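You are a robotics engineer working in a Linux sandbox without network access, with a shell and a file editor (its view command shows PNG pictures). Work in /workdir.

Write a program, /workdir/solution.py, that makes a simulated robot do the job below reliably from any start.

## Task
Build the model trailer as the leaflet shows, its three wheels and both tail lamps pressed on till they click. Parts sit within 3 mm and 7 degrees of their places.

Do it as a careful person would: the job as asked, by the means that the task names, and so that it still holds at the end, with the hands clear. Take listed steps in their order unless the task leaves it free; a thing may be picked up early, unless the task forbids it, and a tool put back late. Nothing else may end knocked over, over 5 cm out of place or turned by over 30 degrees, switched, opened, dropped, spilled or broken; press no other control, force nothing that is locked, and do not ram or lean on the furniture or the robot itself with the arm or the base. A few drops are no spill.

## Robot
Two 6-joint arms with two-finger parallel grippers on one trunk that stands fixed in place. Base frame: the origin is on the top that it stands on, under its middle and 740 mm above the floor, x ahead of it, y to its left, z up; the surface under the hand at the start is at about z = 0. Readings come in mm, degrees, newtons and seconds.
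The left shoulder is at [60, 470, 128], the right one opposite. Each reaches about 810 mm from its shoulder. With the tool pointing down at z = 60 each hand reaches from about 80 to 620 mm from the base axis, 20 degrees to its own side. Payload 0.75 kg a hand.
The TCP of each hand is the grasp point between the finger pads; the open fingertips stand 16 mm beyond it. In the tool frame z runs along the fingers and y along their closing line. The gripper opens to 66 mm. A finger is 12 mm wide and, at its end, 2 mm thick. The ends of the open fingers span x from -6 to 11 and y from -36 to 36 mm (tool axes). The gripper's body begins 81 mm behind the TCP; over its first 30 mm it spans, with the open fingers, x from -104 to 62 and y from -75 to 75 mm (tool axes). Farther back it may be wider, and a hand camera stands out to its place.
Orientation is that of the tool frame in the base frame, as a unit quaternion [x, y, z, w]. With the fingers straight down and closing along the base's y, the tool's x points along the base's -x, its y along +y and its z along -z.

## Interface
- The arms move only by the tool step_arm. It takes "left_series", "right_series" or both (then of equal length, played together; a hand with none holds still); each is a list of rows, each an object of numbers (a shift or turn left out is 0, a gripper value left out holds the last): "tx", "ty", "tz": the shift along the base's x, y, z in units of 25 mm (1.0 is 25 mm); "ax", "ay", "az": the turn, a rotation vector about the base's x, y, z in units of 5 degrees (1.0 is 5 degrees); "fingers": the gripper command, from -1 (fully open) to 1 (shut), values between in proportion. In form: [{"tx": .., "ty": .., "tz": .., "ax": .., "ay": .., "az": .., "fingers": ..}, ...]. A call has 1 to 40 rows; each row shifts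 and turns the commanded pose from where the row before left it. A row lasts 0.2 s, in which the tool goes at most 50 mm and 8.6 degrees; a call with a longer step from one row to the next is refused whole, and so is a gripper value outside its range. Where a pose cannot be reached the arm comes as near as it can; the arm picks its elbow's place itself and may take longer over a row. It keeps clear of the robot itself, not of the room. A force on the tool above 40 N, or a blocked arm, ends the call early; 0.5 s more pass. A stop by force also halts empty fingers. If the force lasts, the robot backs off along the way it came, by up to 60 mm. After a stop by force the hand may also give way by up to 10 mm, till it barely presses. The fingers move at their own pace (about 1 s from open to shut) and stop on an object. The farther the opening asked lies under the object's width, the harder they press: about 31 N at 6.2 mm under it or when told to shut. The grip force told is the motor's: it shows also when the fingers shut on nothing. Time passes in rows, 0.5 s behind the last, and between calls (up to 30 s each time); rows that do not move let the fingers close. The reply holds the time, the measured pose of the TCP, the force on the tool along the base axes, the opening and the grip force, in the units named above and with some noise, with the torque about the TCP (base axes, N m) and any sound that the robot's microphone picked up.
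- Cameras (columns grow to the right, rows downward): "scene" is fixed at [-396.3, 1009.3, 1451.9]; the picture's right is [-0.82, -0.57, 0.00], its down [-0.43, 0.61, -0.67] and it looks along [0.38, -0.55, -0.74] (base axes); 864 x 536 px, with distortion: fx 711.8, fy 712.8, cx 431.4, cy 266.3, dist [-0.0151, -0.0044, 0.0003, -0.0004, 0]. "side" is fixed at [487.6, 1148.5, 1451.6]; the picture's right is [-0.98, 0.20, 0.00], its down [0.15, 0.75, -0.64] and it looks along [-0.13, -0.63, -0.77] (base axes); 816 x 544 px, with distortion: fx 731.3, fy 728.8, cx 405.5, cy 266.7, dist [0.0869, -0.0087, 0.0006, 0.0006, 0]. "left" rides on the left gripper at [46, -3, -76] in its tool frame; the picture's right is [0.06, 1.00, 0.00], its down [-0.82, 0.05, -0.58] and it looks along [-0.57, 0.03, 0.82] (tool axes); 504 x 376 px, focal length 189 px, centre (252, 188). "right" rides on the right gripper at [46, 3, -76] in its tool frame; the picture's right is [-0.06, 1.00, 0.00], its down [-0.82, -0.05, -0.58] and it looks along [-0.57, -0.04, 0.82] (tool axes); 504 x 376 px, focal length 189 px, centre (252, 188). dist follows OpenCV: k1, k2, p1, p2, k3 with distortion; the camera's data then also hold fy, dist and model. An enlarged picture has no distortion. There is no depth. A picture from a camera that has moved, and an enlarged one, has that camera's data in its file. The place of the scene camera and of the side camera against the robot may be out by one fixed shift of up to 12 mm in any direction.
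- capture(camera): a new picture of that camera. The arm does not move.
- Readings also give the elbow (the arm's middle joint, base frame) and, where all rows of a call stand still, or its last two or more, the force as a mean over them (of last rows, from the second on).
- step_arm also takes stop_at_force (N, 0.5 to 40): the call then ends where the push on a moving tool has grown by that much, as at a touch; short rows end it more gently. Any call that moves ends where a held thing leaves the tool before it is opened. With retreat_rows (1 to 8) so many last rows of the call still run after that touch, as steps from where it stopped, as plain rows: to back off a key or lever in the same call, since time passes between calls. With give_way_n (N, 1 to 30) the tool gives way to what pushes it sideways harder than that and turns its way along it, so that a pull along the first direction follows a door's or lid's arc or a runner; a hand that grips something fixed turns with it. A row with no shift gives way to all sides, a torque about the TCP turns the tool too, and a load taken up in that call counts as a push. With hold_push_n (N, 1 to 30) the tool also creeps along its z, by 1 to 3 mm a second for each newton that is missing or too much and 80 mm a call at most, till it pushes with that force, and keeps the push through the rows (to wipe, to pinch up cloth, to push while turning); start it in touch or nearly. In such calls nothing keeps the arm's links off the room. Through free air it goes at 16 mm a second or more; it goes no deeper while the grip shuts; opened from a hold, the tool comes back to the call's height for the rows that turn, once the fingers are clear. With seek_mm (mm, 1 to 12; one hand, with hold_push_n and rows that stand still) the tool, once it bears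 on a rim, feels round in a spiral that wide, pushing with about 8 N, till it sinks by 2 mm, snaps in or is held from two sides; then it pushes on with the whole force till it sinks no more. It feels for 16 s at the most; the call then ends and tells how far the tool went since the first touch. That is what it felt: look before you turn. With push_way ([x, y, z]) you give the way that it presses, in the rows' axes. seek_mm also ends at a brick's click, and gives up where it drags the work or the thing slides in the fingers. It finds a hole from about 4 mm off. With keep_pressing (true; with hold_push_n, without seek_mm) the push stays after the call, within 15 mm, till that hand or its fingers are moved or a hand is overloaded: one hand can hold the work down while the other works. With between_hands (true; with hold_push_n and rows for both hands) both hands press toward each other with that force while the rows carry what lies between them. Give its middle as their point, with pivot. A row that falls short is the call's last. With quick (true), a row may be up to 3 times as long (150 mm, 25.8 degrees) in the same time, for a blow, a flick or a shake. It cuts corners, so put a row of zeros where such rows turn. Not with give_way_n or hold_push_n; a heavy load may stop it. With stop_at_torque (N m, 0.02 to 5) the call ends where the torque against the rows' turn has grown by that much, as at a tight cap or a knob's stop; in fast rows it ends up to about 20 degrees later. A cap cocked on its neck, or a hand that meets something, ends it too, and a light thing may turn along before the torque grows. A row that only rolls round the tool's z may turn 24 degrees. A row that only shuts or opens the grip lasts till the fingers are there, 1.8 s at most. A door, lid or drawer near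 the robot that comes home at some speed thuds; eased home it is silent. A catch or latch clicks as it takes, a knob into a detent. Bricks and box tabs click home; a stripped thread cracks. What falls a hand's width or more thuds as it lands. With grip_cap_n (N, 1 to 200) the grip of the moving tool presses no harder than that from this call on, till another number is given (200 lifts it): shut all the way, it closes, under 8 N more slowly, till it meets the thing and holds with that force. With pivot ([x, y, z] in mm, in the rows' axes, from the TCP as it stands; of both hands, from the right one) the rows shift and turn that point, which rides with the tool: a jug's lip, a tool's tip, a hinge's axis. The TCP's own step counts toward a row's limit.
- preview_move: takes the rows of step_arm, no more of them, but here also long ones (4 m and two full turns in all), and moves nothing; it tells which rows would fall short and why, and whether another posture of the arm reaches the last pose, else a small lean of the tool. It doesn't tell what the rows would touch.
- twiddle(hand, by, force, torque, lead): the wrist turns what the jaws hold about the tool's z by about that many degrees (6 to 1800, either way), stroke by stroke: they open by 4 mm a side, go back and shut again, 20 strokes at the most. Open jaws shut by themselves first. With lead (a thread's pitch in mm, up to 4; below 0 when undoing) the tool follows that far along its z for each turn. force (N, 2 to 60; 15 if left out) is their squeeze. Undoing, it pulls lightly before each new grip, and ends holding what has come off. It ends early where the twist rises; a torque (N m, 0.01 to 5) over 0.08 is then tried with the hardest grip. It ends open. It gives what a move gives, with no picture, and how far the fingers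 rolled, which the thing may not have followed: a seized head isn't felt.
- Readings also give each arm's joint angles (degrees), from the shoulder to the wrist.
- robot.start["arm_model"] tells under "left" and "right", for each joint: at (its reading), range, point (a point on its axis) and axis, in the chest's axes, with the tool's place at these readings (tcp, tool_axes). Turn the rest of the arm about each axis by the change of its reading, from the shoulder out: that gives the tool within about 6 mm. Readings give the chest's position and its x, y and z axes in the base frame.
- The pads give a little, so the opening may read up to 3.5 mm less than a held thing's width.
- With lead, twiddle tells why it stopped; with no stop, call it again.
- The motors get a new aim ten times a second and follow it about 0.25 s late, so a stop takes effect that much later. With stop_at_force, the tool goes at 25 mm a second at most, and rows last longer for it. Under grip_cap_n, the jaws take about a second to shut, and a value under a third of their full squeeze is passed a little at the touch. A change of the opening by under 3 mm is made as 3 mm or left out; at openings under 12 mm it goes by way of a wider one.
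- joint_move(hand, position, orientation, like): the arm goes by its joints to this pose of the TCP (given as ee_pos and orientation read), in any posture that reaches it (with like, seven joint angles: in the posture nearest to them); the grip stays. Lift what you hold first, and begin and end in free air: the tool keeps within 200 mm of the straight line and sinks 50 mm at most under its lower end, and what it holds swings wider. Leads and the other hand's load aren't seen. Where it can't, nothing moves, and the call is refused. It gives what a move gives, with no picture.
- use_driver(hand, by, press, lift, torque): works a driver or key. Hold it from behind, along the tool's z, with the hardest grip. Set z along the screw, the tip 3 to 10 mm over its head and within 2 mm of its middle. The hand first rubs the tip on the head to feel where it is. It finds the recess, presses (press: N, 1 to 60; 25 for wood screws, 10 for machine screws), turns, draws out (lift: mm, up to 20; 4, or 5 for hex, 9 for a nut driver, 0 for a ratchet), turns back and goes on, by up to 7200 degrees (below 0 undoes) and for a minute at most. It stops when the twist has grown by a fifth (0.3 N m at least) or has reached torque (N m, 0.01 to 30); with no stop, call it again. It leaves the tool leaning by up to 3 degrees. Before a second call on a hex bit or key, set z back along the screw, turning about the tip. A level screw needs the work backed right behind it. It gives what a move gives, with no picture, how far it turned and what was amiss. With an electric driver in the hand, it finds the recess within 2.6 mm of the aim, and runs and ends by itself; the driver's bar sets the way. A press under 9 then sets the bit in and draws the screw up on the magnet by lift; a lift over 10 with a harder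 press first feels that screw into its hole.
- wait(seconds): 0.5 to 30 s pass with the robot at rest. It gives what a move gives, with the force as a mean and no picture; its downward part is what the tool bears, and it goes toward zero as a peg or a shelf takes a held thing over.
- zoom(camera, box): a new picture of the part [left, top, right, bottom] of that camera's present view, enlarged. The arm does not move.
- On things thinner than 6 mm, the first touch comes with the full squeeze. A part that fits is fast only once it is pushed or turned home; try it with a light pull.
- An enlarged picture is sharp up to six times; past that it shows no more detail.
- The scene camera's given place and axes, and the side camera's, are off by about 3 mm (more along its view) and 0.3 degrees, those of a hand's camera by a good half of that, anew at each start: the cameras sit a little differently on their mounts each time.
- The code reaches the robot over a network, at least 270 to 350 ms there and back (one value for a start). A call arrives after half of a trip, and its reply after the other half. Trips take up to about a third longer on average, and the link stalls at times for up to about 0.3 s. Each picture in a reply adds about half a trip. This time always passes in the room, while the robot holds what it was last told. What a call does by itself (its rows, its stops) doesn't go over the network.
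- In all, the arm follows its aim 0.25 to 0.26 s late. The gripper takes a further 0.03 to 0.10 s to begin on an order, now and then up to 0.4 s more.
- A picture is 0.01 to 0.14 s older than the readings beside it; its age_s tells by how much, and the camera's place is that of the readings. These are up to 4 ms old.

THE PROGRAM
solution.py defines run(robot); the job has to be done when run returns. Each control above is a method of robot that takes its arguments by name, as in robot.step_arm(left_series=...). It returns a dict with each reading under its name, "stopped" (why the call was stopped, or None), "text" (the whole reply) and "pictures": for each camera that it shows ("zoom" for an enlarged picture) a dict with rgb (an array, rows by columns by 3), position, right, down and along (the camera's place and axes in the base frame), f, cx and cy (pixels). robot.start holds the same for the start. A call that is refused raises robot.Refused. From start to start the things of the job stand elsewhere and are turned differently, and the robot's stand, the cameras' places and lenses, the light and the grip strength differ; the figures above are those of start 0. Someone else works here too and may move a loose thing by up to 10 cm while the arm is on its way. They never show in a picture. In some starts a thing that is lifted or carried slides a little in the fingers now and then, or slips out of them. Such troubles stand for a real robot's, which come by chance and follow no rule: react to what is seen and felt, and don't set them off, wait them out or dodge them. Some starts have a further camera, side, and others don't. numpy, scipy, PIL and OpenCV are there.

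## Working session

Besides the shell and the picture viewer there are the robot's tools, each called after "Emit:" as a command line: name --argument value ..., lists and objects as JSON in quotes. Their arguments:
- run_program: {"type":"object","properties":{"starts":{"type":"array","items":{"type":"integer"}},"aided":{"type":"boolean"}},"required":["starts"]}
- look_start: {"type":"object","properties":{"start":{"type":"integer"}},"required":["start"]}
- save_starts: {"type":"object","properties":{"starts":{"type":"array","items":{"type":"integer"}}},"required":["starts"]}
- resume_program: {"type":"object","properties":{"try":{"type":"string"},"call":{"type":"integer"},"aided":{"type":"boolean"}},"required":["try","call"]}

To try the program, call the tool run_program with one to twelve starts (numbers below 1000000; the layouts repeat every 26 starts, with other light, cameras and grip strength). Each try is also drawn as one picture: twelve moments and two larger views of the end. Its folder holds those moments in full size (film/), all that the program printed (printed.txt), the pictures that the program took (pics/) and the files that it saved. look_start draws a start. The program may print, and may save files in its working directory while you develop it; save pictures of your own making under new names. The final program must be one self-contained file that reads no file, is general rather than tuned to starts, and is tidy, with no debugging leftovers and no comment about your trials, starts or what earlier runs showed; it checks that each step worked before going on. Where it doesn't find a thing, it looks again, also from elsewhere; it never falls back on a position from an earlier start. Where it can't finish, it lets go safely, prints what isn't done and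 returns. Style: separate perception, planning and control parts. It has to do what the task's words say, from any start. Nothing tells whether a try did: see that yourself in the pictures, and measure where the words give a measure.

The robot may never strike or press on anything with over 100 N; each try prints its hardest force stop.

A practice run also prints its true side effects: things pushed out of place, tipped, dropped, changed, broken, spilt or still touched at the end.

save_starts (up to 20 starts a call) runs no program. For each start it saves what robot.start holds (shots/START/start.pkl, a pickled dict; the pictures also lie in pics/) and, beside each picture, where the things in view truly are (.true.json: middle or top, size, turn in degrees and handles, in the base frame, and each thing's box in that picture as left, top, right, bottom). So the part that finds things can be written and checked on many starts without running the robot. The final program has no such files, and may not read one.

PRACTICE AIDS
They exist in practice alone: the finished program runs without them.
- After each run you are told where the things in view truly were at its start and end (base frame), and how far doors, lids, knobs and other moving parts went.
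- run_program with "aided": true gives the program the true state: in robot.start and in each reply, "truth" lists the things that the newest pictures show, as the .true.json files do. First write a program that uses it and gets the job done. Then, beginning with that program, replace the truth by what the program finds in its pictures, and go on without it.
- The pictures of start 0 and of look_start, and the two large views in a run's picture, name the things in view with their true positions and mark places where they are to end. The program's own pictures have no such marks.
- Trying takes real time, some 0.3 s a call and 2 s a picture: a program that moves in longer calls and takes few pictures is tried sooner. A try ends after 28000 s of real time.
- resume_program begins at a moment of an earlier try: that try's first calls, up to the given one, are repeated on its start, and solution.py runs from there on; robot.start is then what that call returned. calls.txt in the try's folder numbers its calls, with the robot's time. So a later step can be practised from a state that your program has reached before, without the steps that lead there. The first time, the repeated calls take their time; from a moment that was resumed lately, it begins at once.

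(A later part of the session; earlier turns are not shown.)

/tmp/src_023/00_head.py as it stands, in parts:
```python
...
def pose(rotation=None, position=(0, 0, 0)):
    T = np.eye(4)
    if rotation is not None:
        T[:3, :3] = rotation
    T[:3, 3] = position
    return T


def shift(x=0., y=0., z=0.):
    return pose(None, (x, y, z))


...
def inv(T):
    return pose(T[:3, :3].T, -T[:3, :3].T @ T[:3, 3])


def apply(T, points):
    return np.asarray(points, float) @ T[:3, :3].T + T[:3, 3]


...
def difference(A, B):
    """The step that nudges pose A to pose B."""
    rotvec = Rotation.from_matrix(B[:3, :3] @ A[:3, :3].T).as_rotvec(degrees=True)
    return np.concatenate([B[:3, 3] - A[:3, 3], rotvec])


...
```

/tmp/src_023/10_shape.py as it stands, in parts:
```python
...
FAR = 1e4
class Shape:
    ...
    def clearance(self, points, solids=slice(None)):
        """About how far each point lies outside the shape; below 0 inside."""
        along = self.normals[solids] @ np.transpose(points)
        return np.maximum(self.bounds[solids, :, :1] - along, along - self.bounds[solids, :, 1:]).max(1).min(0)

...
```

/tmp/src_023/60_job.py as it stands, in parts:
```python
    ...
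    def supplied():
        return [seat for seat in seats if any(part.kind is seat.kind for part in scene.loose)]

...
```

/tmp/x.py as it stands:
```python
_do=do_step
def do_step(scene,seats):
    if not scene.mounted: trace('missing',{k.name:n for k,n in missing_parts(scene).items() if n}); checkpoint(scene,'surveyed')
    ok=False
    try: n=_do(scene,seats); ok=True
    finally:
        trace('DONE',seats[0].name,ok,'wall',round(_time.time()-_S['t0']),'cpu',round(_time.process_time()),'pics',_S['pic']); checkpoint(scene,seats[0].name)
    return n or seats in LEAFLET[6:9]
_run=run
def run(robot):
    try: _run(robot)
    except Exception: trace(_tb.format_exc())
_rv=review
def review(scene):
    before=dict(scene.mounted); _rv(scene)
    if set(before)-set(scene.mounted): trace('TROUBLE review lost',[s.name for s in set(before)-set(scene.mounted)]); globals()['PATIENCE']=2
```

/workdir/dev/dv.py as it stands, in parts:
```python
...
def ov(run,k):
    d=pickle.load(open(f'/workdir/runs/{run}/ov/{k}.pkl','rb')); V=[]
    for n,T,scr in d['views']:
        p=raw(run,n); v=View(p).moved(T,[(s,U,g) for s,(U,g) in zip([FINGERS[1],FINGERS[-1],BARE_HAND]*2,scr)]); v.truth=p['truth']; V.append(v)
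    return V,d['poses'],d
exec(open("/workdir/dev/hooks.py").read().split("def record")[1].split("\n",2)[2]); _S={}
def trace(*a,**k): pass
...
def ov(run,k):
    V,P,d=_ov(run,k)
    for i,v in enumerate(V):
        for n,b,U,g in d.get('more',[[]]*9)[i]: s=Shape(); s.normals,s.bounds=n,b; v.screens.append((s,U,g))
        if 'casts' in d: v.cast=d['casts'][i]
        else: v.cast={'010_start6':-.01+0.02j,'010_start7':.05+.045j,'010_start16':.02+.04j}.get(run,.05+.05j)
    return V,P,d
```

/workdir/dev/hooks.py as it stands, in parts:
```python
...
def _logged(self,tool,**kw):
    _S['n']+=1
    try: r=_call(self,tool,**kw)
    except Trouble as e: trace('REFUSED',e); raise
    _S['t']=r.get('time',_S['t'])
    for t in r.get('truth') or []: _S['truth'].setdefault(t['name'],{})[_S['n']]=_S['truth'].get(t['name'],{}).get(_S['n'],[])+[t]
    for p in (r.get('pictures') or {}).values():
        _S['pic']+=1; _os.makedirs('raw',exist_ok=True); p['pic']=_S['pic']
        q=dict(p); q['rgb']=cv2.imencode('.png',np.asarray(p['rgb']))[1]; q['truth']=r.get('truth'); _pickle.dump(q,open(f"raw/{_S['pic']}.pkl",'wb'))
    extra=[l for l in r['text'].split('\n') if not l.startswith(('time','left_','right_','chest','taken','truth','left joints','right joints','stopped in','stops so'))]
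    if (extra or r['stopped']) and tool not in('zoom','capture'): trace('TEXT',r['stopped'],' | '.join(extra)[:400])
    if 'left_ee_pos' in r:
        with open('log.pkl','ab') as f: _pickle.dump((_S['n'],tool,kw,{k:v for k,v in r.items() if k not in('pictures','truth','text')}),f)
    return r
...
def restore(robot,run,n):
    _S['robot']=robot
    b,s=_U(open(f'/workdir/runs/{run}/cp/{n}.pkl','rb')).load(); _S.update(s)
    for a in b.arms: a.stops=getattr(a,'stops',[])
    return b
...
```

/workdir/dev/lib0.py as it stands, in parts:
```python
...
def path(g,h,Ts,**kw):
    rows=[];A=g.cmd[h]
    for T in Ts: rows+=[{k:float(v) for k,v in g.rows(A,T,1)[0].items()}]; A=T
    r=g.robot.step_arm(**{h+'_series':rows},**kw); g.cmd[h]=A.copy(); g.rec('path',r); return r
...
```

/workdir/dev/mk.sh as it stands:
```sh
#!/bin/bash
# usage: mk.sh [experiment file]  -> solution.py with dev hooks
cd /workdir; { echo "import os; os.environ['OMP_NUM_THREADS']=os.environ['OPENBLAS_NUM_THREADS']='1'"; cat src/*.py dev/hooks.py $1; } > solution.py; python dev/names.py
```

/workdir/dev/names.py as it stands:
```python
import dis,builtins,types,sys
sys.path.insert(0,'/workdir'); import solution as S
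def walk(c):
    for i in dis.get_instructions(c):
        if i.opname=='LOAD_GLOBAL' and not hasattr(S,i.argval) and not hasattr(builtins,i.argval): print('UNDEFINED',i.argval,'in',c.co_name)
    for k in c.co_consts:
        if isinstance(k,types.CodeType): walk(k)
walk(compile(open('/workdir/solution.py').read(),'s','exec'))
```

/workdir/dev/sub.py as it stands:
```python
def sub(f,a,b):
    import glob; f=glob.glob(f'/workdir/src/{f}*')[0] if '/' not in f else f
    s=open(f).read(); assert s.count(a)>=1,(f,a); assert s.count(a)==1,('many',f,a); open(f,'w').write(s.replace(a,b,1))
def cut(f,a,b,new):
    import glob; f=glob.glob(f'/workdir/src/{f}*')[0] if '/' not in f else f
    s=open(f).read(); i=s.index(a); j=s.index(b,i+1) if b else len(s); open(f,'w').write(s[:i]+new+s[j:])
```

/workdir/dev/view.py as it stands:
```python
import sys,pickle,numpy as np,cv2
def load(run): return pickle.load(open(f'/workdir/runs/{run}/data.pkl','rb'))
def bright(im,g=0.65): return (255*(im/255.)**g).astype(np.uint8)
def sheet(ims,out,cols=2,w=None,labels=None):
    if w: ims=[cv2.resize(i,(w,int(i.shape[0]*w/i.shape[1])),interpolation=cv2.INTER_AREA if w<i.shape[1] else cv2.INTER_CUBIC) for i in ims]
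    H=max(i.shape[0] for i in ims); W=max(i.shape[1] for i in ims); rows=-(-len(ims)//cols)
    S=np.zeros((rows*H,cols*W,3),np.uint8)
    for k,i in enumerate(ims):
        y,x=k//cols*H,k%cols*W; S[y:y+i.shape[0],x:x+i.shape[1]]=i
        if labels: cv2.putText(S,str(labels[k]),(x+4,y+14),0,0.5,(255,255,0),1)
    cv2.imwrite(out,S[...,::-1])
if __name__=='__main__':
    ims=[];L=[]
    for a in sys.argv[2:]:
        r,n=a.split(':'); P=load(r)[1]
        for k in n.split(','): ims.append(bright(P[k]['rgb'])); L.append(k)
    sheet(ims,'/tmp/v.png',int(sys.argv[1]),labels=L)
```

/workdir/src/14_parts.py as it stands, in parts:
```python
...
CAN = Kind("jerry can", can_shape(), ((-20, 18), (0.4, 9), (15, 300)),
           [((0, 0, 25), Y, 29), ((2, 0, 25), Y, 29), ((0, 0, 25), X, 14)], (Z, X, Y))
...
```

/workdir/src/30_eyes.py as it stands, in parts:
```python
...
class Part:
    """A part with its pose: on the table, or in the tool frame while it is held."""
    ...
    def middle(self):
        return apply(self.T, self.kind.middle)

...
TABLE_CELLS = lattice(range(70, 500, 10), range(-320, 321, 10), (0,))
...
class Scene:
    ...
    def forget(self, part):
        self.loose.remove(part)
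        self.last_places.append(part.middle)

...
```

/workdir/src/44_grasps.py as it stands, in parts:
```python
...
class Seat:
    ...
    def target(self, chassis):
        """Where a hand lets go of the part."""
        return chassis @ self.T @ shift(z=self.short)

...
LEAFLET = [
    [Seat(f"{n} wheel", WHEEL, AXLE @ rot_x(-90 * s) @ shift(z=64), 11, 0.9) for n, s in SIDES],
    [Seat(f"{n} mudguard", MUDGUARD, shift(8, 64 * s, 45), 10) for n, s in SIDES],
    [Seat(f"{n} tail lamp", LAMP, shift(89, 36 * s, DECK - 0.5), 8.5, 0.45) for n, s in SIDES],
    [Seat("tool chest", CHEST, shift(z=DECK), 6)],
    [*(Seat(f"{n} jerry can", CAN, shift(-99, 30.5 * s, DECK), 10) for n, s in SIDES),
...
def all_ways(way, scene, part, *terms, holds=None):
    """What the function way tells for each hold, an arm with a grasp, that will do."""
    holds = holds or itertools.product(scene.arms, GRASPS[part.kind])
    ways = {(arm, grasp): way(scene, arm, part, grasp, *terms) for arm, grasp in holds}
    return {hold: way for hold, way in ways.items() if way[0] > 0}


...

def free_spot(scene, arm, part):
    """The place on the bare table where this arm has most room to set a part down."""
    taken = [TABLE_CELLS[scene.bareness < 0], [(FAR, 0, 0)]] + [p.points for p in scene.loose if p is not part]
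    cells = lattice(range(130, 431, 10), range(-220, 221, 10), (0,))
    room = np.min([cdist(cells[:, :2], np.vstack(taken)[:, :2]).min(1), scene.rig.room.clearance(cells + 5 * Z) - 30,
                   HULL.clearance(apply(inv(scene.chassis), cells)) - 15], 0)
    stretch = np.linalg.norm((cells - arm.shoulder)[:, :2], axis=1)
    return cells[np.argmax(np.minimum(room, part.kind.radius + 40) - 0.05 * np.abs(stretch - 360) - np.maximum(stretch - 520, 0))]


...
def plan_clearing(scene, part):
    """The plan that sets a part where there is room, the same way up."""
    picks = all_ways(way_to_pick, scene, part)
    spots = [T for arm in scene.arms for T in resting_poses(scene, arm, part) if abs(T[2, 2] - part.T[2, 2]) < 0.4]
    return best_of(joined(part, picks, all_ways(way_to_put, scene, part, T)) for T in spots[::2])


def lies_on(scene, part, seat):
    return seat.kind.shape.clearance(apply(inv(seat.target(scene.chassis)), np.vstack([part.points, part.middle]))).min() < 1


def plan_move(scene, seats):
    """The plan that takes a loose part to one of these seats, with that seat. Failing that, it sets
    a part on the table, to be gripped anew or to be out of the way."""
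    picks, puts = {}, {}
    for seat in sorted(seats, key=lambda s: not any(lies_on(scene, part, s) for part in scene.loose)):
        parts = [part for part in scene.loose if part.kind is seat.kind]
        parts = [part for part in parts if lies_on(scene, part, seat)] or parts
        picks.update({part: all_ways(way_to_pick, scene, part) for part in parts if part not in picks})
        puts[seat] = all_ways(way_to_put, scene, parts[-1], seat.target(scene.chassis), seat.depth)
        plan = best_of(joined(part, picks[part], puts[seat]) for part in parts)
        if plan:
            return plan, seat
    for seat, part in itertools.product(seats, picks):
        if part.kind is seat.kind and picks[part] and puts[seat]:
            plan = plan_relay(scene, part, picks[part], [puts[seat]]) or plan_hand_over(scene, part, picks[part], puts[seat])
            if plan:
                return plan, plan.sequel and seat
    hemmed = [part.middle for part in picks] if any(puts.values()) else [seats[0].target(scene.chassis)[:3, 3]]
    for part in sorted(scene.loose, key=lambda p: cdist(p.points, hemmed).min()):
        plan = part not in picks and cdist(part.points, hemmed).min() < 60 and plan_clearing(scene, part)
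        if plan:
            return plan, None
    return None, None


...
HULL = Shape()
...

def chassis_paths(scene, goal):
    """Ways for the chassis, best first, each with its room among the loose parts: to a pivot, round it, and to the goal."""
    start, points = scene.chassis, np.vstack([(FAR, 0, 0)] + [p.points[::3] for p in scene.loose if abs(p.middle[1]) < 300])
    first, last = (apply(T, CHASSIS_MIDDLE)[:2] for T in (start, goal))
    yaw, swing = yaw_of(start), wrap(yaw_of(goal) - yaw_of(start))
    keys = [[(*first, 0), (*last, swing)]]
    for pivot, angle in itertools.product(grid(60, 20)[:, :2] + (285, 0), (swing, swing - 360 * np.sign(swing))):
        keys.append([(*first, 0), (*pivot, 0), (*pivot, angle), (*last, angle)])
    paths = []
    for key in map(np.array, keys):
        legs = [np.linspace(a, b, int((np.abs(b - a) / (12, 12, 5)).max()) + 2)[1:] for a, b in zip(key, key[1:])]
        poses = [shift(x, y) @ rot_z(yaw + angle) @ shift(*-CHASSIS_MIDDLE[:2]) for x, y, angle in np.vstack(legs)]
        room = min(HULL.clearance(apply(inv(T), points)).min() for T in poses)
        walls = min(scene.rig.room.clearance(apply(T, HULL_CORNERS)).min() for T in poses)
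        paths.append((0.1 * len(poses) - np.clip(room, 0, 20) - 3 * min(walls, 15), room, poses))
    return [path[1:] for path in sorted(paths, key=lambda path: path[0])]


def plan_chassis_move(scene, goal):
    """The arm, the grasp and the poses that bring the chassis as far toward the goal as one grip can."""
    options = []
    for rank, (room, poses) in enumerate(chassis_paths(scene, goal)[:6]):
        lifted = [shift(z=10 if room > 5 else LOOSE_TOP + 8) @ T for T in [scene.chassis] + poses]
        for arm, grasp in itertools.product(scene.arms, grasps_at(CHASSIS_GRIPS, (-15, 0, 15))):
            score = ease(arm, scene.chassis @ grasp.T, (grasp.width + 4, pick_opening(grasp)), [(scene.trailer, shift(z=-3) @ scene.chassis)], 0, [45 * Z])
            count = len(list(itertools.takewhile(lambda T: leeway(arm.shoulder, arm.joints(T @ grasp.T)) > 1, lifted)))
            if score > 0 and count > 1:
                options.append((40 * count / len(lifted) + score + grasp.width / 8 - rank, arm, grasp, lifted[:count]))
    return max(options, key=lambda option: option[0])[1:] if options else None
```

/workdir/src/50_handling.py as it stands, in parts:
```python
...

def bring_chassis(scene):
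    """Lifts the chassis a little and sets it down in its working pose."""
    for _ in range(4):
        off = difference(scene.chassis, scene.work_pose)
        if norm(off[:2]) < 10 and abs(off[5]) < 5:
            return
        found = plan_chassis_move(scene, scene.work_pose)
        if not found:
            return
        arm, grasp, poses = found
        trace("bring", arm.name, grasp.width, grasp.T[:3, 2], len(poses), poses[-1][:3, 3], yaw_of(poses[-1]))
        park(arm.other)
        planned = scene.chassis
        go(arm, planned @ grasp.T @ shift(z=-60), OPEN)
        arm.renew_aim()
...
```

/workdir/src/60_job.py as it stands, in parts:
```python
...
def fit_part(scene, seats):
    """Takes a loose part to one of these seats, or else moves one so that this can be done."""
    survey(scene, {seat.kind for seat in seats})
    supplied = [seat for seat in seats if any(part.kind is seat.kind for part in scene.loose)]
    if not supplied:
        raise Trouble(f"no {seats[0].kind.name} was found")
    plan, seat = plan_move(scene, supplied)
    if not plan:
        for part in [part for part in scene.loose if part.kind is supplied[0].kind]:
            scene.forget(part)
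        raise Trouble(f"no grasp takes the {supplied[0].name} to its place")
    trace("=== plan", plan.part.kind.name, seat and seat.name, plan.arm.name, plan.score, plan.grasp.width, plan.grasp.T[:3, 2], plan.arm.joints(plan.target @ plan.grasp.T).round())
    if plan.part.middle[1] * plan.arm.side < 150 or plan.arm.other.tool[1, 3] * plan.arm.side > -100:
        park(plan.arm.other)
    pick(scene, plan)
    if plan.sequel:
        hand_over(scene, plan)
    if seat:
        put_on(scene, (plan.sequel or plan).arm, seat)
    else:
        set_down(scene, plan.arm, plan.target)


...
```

```bash
cd /workdir; cat > /tmp/e.py <<'E'
exec(open('/workdir/dev/sub.py').read())
sub('44','''def plan_move(scene, seats):''','''def by_trailer(scene, part):
    """Whether a part lies on the trailer, under it or right beside it."""
    return HULL.clearance(apply(inv(scene.chassis), part.points)).min() < 8


def plan_move(scene, seats):''')
sub('44','''        parts = [part for part in parts if lies_on(scene, part, seat)] or parts
''','''        parts = [p for p in parts if lies_on(scene, p, seat)] or [p for p in parts if by_trailer(scene, p)] or parts
''')
sub('50','''def bring_chassis(scene):
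    """Lifts the chassis a little and sets it down in its working pose."""
    for _ in range(4):
        off = difference(scene.chassis, scene.work_pose)''','''def bring_chassis(scene, goal):
    """Lifts the chassis a little and sets it down at this pose."""
    for _ in range(4):
        off = difference(scene.chassis, goal)''')
sub('50','plan_chassis_move(scene, scene.work_pose)','plan_chassis_move(scene, goal)')
sub('60','bring_chassis(scene)','bring_chassis(scene, scene.work_pose)')
sub('60','''    if not plan:
        for part in [part for part in scene.loose if part.kind is supplied[0].kind]:
            scene.forget(part)
''','''    parts = [part for part in scene.loose if part.kind is supplied[0].kind]
    for part in parts:
        if not plan and by_trailer(scene, part) and part.middle[2] < 35:
            away = np.sign(scene.chassis[1, 3] - part.middle[1])
            bring_chassis(scene, shift(y=70 * away) @ scene.chassis)
            plan = plan_clearing(scene, part)
    if not plan:
        for part in parts:
            scene.forget(part)
''')
sub('dev/hooks.py',"if (extra or r['stopped']) and tool not in('zoom','capture')","if (extra or r['stopped']) and (tool not in('zoom','capture') or 'heard' in r['text'])")
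E
python /tmp/e.py; grep -n "^def shift" src/00*; dev/mk.sh /tmp/x.py; cat > /tmp/t37.py <<'E'
exec(open('/workdir/dev/dv.py').read())
def cps(run): return sorted(int(os.path.basename(f)[:-4]) for f in glob.glob(f'/workdir/runs/{run}/cp/*'))
for run,n,k in (('026_start122',690,168),('026_start120',None,139)):
    n=n or max(c for c in cps(run) if c<564)
    s=restore(None,run,n); s.arms[0].held=s.arms[1].held=None; p=Part(CAN,ov(run,k)[1][0]); s.loose.append(p); t=time.time()
    plan,seat=plan_move(s,LEAFLET[4][:2]); print(run,plan and (plan.part.middle,plan.score),seat and seat.name,len(all_ways(way_to_pick,s,p)),time.time()-t)
    if not plan and p.middle[2]<35:
        g=shift(y=70*np.sign(s.chassis[1,3]-p.middle[1]))@s.chassis; f=plan_chassis_move(s,g); print(f[0].name,f[2][-1][:3,3]); s.chassis=g; plan=plan_clearing(s,p); print(plan and (plan.score,plan.target[:3,3]))
E
python /tmp/t37.py
```

```text
48:def shift(x=0., y=0., z=0.):
026_start122 None None 0 1.6772241592407227
left [243.99  96.46  68.  ]
(np.float64(39.09621516076784), array([130.12, -32.9 ,   7.  ]))
026_start120 None None 0 2.2133853435516357
```

```bash
cd /workdir; cat > /tmp/e.py <<'E'
exec(open('/workdir/dev/sub.py').read())
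sub('44','''def free_spot(scene, arm, part):
    """The place on the bare table where this arm has most room to set a part down."""
    taken = [TABLE_CELLS[scene.bareness < 0], [(FAR, 0, 0)]] + [p.points for p in scene.loose if p is not part]
''','''def clutter(scene, but):
    """Points at which the table is not bare, but for the trailer and this part."""
    return np.vstack([TABLE_CELLS[scene.bareness < 0], [(FAR, 0, 0)]] + [p.points for p in scene.loose if p is not but])


def free_spot(scene, arm, part):
    """The place on the bare table where this arm has most room to set a part down."""
''')
sub('44','np.vstack(taken)[:, :2]','clutter(scene, part)[:, :2]')
sub('44','''def chassis_paths(scene, goal):''','''def pose_aside(scene, part):
    """A pose on the bare table at which the chassis leaves room round a part."""
    def merit(T):
        to_part, to_rest = (HULL.clearance(apply(inv(T), points)) for points in (part.points, clutter(scene, part)))
        return min(to_part.min(), 50) - 3 * (to_rest < 5).sum() - 0.05 * abs(T[1, 3])

    return max((shift(y=y) @ scene.work_pose for y in range(-110, 71, 10)), key=merit)


def chassis_paths(scene, goal):''')
sub('60','''            away = np.sign(scene.chassis[1, 3] - part.middle[1])
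            bring_chassis(scene, shift(y=70 * away) @ scene.chassis)
''','''            bring_chassis(scene, pose_aside(scene, part))
''')
E
python /tmp/e.py; dev/mk.sh /tmp/x.py; sed -i 's/g=shift(y=70\*np.sign(s.chassis\[1,3\]-p.middle\[1\]))@s.chassis/g=pose_aside(s,p)/' /tmp/t37.py; python /tmp/t37.py
```

```text
026_start122 None None 0 1.5622320175170898
right [245. -88.  68.]
(np.float64(39.03506088274169), array([130.12, 137.1 ,   7.  ]))
026_start120 None None 0 1.9578897953033447
```

```bash
cd /workdir; ls; wc -l src/* solution.py; cat /tmp/x.py; cat dev/mk.sh; cat dev/hooks.py
```

```text
dev
pics
runs
shots
solution.py
src
start0
   111 src/00_head.py
    62 src/05_kin.py
   165 src/10_shape.py
    95 src/12_models.py
   157 src/14_parts.py
   296 src/20_vision.py
    73 src/25_calib.py
   193 src/28_detect.py
   252 src/30_eyes.py
   170 src/40_control.py
   111 src/42_routes.py
   365 src/44_grasps.py
   479 src/50_handling.py
   158 src/60_job.py
  2779 solution.py
  5466 total
_do=do_step
def do_step(scene,seats):
    if not scene.mounted: trace('missing',{k.name:n for k,n in missing_parts(scene).items() if n}); checkpoint(scene,'surveyed')
    ok=False
    try: n=_do(scene,seats); ok=True
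    finally:
        trace('DONE',seats[0].name,ok,'wall',round(_time.time()-_S['t0']),'cpu',round(_time.process_time()),'pics',_S['pic']); checkpoint(scene,seats[0].name)
    return n or seats in LEAFLET[6:9]
_run=run
def run(robot):
    try: _run(robot)
    except Exception: trace(_tb.format_exc())
_rv=review
def review(scene):
    before=dict(scene.mounted); _rv(scene)
    if set(before)-set(scene.mounted): trace('TROUBLE review lost',[s.name for s in set(before)-set(scene.mounted)]); globals()['PATIENCE']=2
#!/bin/bash
# usage: mk.sh [experiment file]  -> solution.py with dev hooks
cd /workdir; { echo "import os; os.environ['OMP_NUM_THREADS']=os.environ['OPENBLAS_NUM_THREADS']='1'"; cat src/*.py dev/hooks.py $1; } > solution.py; python dev/names.py
# development hooks: appended to the sources for practice runs only
import os as _os, pickle as _pickle, time as _time, traceback as _tb
np.set_printoptions(precision=2,suppress=True,linewidth=220)
_S=dict(n=0,t=0.,pic=0,t0=_time.time(),truth={},k=0)
def _fmt(a):
    if isinstance(a,(float,np.floating)): return f'{a:.2f}'
    return str(a)
def trace(*a,view=None,items=(),views=(),dump=None):
    tag=''
    vs=([view] if view is not None else [])+list(views)
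    if vs or dump is not None:
        _os.makedirs('ov',exist_ok=True); _S['k']+=1; tag=f" [ov{_S['k']}]"
    if vs:
        ims=[]
        for v in vs:
            im=(255*(v.rgb/255.)**0.65).astype(np.uint8)
            for shape,T in items:
                o=Outline(shape,T,v.moved(v.T,[s for s in v.screens if s[0] is not shape]),[(s,U,0.) for s,U in items if U is not T])
                if len(o.places)==0: continue
                o.measure(T,4); e,t=o.match(T,1.0)
                for p,w in zip(o.origin,t): cv2.circle(im,(int(p[0]*16),int(p[1]*16)),12,(0,255,0) if w>0.5 else (255,0,0),-1,cv2.LINE_AA,4)
            ims.append(cv2.resize(im,(504,376)))
        cv2.imwrite(f"ov/{_S['k']}.jpg",np.hstack(ims)[...,::-1])
    if vs or dump is not None:
        _pickle.dump(dict(a=[_fmt(x) for x in a],views=[(v.pic,v.T,[(U,g) for s,U,g in v.screens[:6]]) for v in vs],more=[[(s.normals,s.bounds,U,g) for s,U,g in v.screens[6:]] for v in vs],poses=[T for s,T in items],dump=dump,casts=[v.cast for v in vs]),open(f"ov/{_S['k']}.pkl",'wb'))
    open('out.txt','a').write(f"#{_S['n']} {_S['t']:.0f}s "+' '.join(_fmt(x) for x in a)+tag+'\n')
_call=Rig.call
def _logged(self,tool,**kw):
    _S['n']+=1
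    try: r=_call(self,tool,**kw)
    except Trouble as e: trace('REFUSED',e); raise
    _S['t']=r.get('time',_S['t'])
    for t in r.get('truth') or []: _S['truth'].setdefault(t['name'],{})[_S['n']]=_S['truth'].get(t['name'],{}).get(_S['n'],[])+[t]
    for p in (r.get('pictures') or {}).values():
        _S['pic']+=1; _os.makedirs('raw',exist_ok=True); p['pic']=_S['pic']
        q=dict(p); q['rgb']=cv2.imencode('.png',np.asarray(p['rgb']))[1]; q['truth']=r.get('truth'); _pickle.dump(q,open(f"raw/{_S['pic']}.pkl",'wb'))
    extra=[l for l in r['text'].split('\n') if not l.startswith(('time','left_','right_','chest','taken','truth','left joints','right joints','stopped in','stops so'))]
    if (extra or r['stopped']) and (tool not in('zoom','capture') or 'heard' in r['text']): trace('TEXT',r['stopped'],' | '.join(extra)[:400])
    if 'left_ee_pos' in r:
        with open('log.pkl','ab') as f: _pickle.dump((_S['n'],tool,kw,{k:v for k,v in r.items() if k not in('pictures','truth','text')}),f)
    return r
Rig.call=_logged
_vinit=View.__init__
def _vi(self,p,*a): _vinit(self,p,*a); self.pic=p.get('pic')
View.__init__=_vi
def snap(b,point,half=110,cam='side',name='snap'):
    v=View(b.rig.robot.start['pictures'][cam]) if cam in b.rig.robot.start.get('pictures',{}) else _S['fixed'][cam]
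    c=v.project(point); h=half*v.f/norm(v.T[:3,3]-point)
    r=b.rig.call('zoom',camera=cam,box=[c[0]-1.34*h,c[1]-h,c[0]+1.34*h,c[1]+h]); trace(name,view=View(r['pictures']['zoom']))
def record(*a):
    with open('moves.pkl','ab') as f: _pickle.dump((_S['n'],)+a,f)
class _P(_pickle.Pickler):
    def persistent_id(self,o):
        if isinstance(o,Kind): return ('kind',o.name)
        if isinstance(o,Seat) and o in SEATS: return ('seat',o.name)
        if isinstance(o,type) and o.__name__ in globals() and globals()[o.__name__] is o and o.__module__==__name__: return ('class',o.__name__)
        if o is CHASSIS: return ('class','CHASSIS')
        if o is _S.get('robot'): return ('robot','')
class _U(_pickle.Unpickler):
    def persistent_load(self,p):
        if p[0]=='kind': return [k for k in globals().values() if isinstance(k,Kind) and k.name==p[1]][0]
        if p[0]=='seat': return [k for k in SEATS if k.name==p[1]][0]
        return globals()[p[1]] if p[0]=='class' else _S.get('robot')
def checkpoint(b,name):
    rig=b.arms[0].rig; _S['robot']=rig.robot; _os.makedirs('cp',exist_ok=True)
    _S.setdefault('fixed',{c:View(p) for c,p in rig.robot.start.get('pictures',{}).items() if c in('side','scene')})
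    for v in list(_S['fixed'].values())+[a.lens for a in rig.arms]: v.rgb=v.smooth=v.tones=None
    with open(f"cp/{_S['n']}.pkl",'wb') as f: _P(f).dump((b,{k:_S[k] for k in('n','t','fixed','truth')}))
    trace('CHECKPOINT',name)
def restore(robot,run,n):
    _S['robot']=robot
    b,s=_U(open(f'/workdir/runs/{run}/cp/{n}.pkl','rb')).load(); _S.update(s)
    for a in b.arms: a.stops=getattr(a,'stops',[])
    return b
_NAMES={'wheel':'trailer wheel','mudguard':'trailer mudguard','tool chest':'model tool chest','jerry can':'jerry can','gas bottle':'model gas bottle','long board':'long side board','short board':'short end board','roof rack':'roof rack','tent case':'roof tent case'}
```

```bash
cd /workdir; cat src/60_job*
```

```text
# =============================================================================
# The job
# =============================================================================

# How often a step of the leaflet may go wrong.
PATIENCE = 8


def fit_part(scene, seats):
    """Takes a loose part to one of these seats, or else moves one so that this can be done."""
    survey(scene, {seat.kind for seat in seats})
    supplied = [seat for seat in seats if any(part.kind is seat.kind for part in scene.loose)]
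    if not supplied:
        raise Trouble(f"no {seats[0].kind.name} was found")
    plan, seat = plan_move(scene, supplied)
    parts = [part for part in scene.loose if part.kind is supplied[0].kind]
    for part in parts:
        if not plan and by_trailer(scene, part) and part.middle[2] < 35:
            bring_chassis(scene, pose_aside(scene, part))
            plan = plan_clearing(scene, part)
    if not plan:
        for part in parts:
            scene.forget(part)
        raise Trouble(f"no grasp takes the {supplied[0].name} to its place")
    trace("=== plan", plan.part.kind.name, seat and seat.name, plan.arm.name, plan.score, plan.grasp.width, plan.grasp.T[:3, 2], plan.arm.joints(plan.target @ plan.grasp.T).round())
    if plan.part.middle[1] * plan.arm.side < 150 or plan.arm.other.tool[1, 3] * plan.arm.side > -100:
        park(plan.arm.other)
    pick(scene, plan)
    if plan.sequel:
        hand_over(scene, plan)
    if seat:
        put_on(scene, (plan.sequel or plan).arm, seat)
    else:
        set_down(scene, plan.arm, plan.target)


def free_hands(scene):
    """Draws both hands off whatever they touch, and notes a part that has slipped out."""
    for arm in scene.arms:
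        arm.relax()
        if arm.held and arm.gap < arm.held.grasp.width / 3:
            scene.last_places.append(arm.tool[:3, 3])
            arm.held = None
        if not arm.held and arm.tool[2, 3] < 130:
            let_go(arm)
    for arm in sorted(scene.arms, key=lambda a: bool(a.held)):
        park(arm)


def recover(scene):
    """Brings the hands clear after a step went wrong, and finds the chassis again."""
    free_hands(scene)
    arm = min(scene.arms, key=lambda a: bool(a.held))
    go(arm, viewpoint(arm, apply(scene.chassis, CHASSIS_MIDDLE), 0, 35, 330), OPEN)
    scene.track_chassis(arm)
    park(arm)


def put_away(scene, arm):
    """Sets down what a hand holds, the right way up if it can."""
    ways = [way_to_put(scene, arm, arm.held, arm.held.grasp, T) for T in resting_poses(scene, arm, arm.held)]
    set_down(scene, arm, max(ways, key=lambda way: way[0])[1])


def advance(scene, seats, failures):
    """Does the next thing that this step of the leaflet needs."""
    empty = [seat for seat in seats if seat not in scene.mounted]
    askew = [seat for seat in seats if seat in scene.mounted and not seat.holds(scene.mounted[seat], 7 * seat.sideways)]
    holder = next((arm for arm in scene.arms if arm.held), None)
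    if holder:
        suitable = [seat for seat in empty if seat.kind is holder.held.kind and way_to_seat(scene, holder, seat) is not None]
        if suitable and failures % 2:
            put_on(scene, holder, suitable[0])
        else:
            put_away(scene, holder)
    elif askew:
        scene.loose.append(Part(askew[0].kind, scene.chassis @ scene.mounted[askew[0]]))
        scene.mount(askew[0], None)
        scene.clicked.discard(askew[0])
        raise Trouble(f"the {askew[0].name} sits askew")
    elif empty:
        off = difference(scene.chassis, scene.work_pose)
        if norm(off[:2]) > 30 or abs(off[5]) > 12 or failures > 1:
            bring_chassis(scene, scene.work_pose)
        fit_part(scene, empty)
    elif seats[0].sideways:
        press_wheels(scene)
    else:
        press_down(scene, next(seat for seat in seats if not is_done(scene, seat)))


def is_done(scene, seat):
    return seat in scene.mounted and seat.holds(scene.mounted[seat]) and (seat in scene.clicked or not seat.click)


def do_step(scene, seats):
    """Works at one step of the leaflet till it is done, or has gone wrong too often; gives how often it did."""
    failures, shaken = 0, False
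    for _ in range(4 * PATIENCE):
        try:
            if shaken:
                recover(scene)
            shaken = False
            if all(is_done(scene, seat) for seat in seats):
                return failures
            advance(scene, seats, failures)
        except Trouble as trouble:
            trace("TROUBLE", trouble)
            failures, shaken = failures + 1, True
            if failures >= PATIENCE:
                raise
    raise Trouble(f"the {seats[0].kind.name} would not sit in its place")


def prepare(scene):
    """Gets to know the arms, the room and the parts."""
    for step in (calibrate_arms, find_stand, survey):
        for tries_left in (2, 1, 0):
            try:
                step(scene)
                break
            except Trouble:
                if not tries_left:
                    raise


def build(scene):
    """Goes through the leaflet, and back to any step whose parts have come off again."""
    for _ in range(len(LEAFLET) + PATIENCE):
        steps = [seats for seats in LEAFLET if not all(is_done(scene, seat) for seat in seats)]
        if not steps:
            return
        if do_step(scene, steps[0]) or len(steps) == 1:
            with contextlib.suppress(Trouble):
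                review(scene)


def stand_clear(scene):
    """Sets down whatever is still held, and takes both hands away."""
    with contextlib.suppress(Trouble):
        free_hands(scene)
    for arm in scene.arms:
        with contextlib.suppress(Trouble):
            if arm.held:
                put_away(scene, arm)
            park(arm)


def run(robot):
    scene = Scene(Rig(robot))
    try:
        prepare(scene)
        build(scene)
    except Trouble as trouble:
        print(f"Giving up: {trouble}.")
    stand_clear(scene)
    undone = [seat.name for seat in SEATS if not is_done(scene, seat)]
    print(f"Not done: {', '.join(undone)}." if undone else "The trailer is built.")
```

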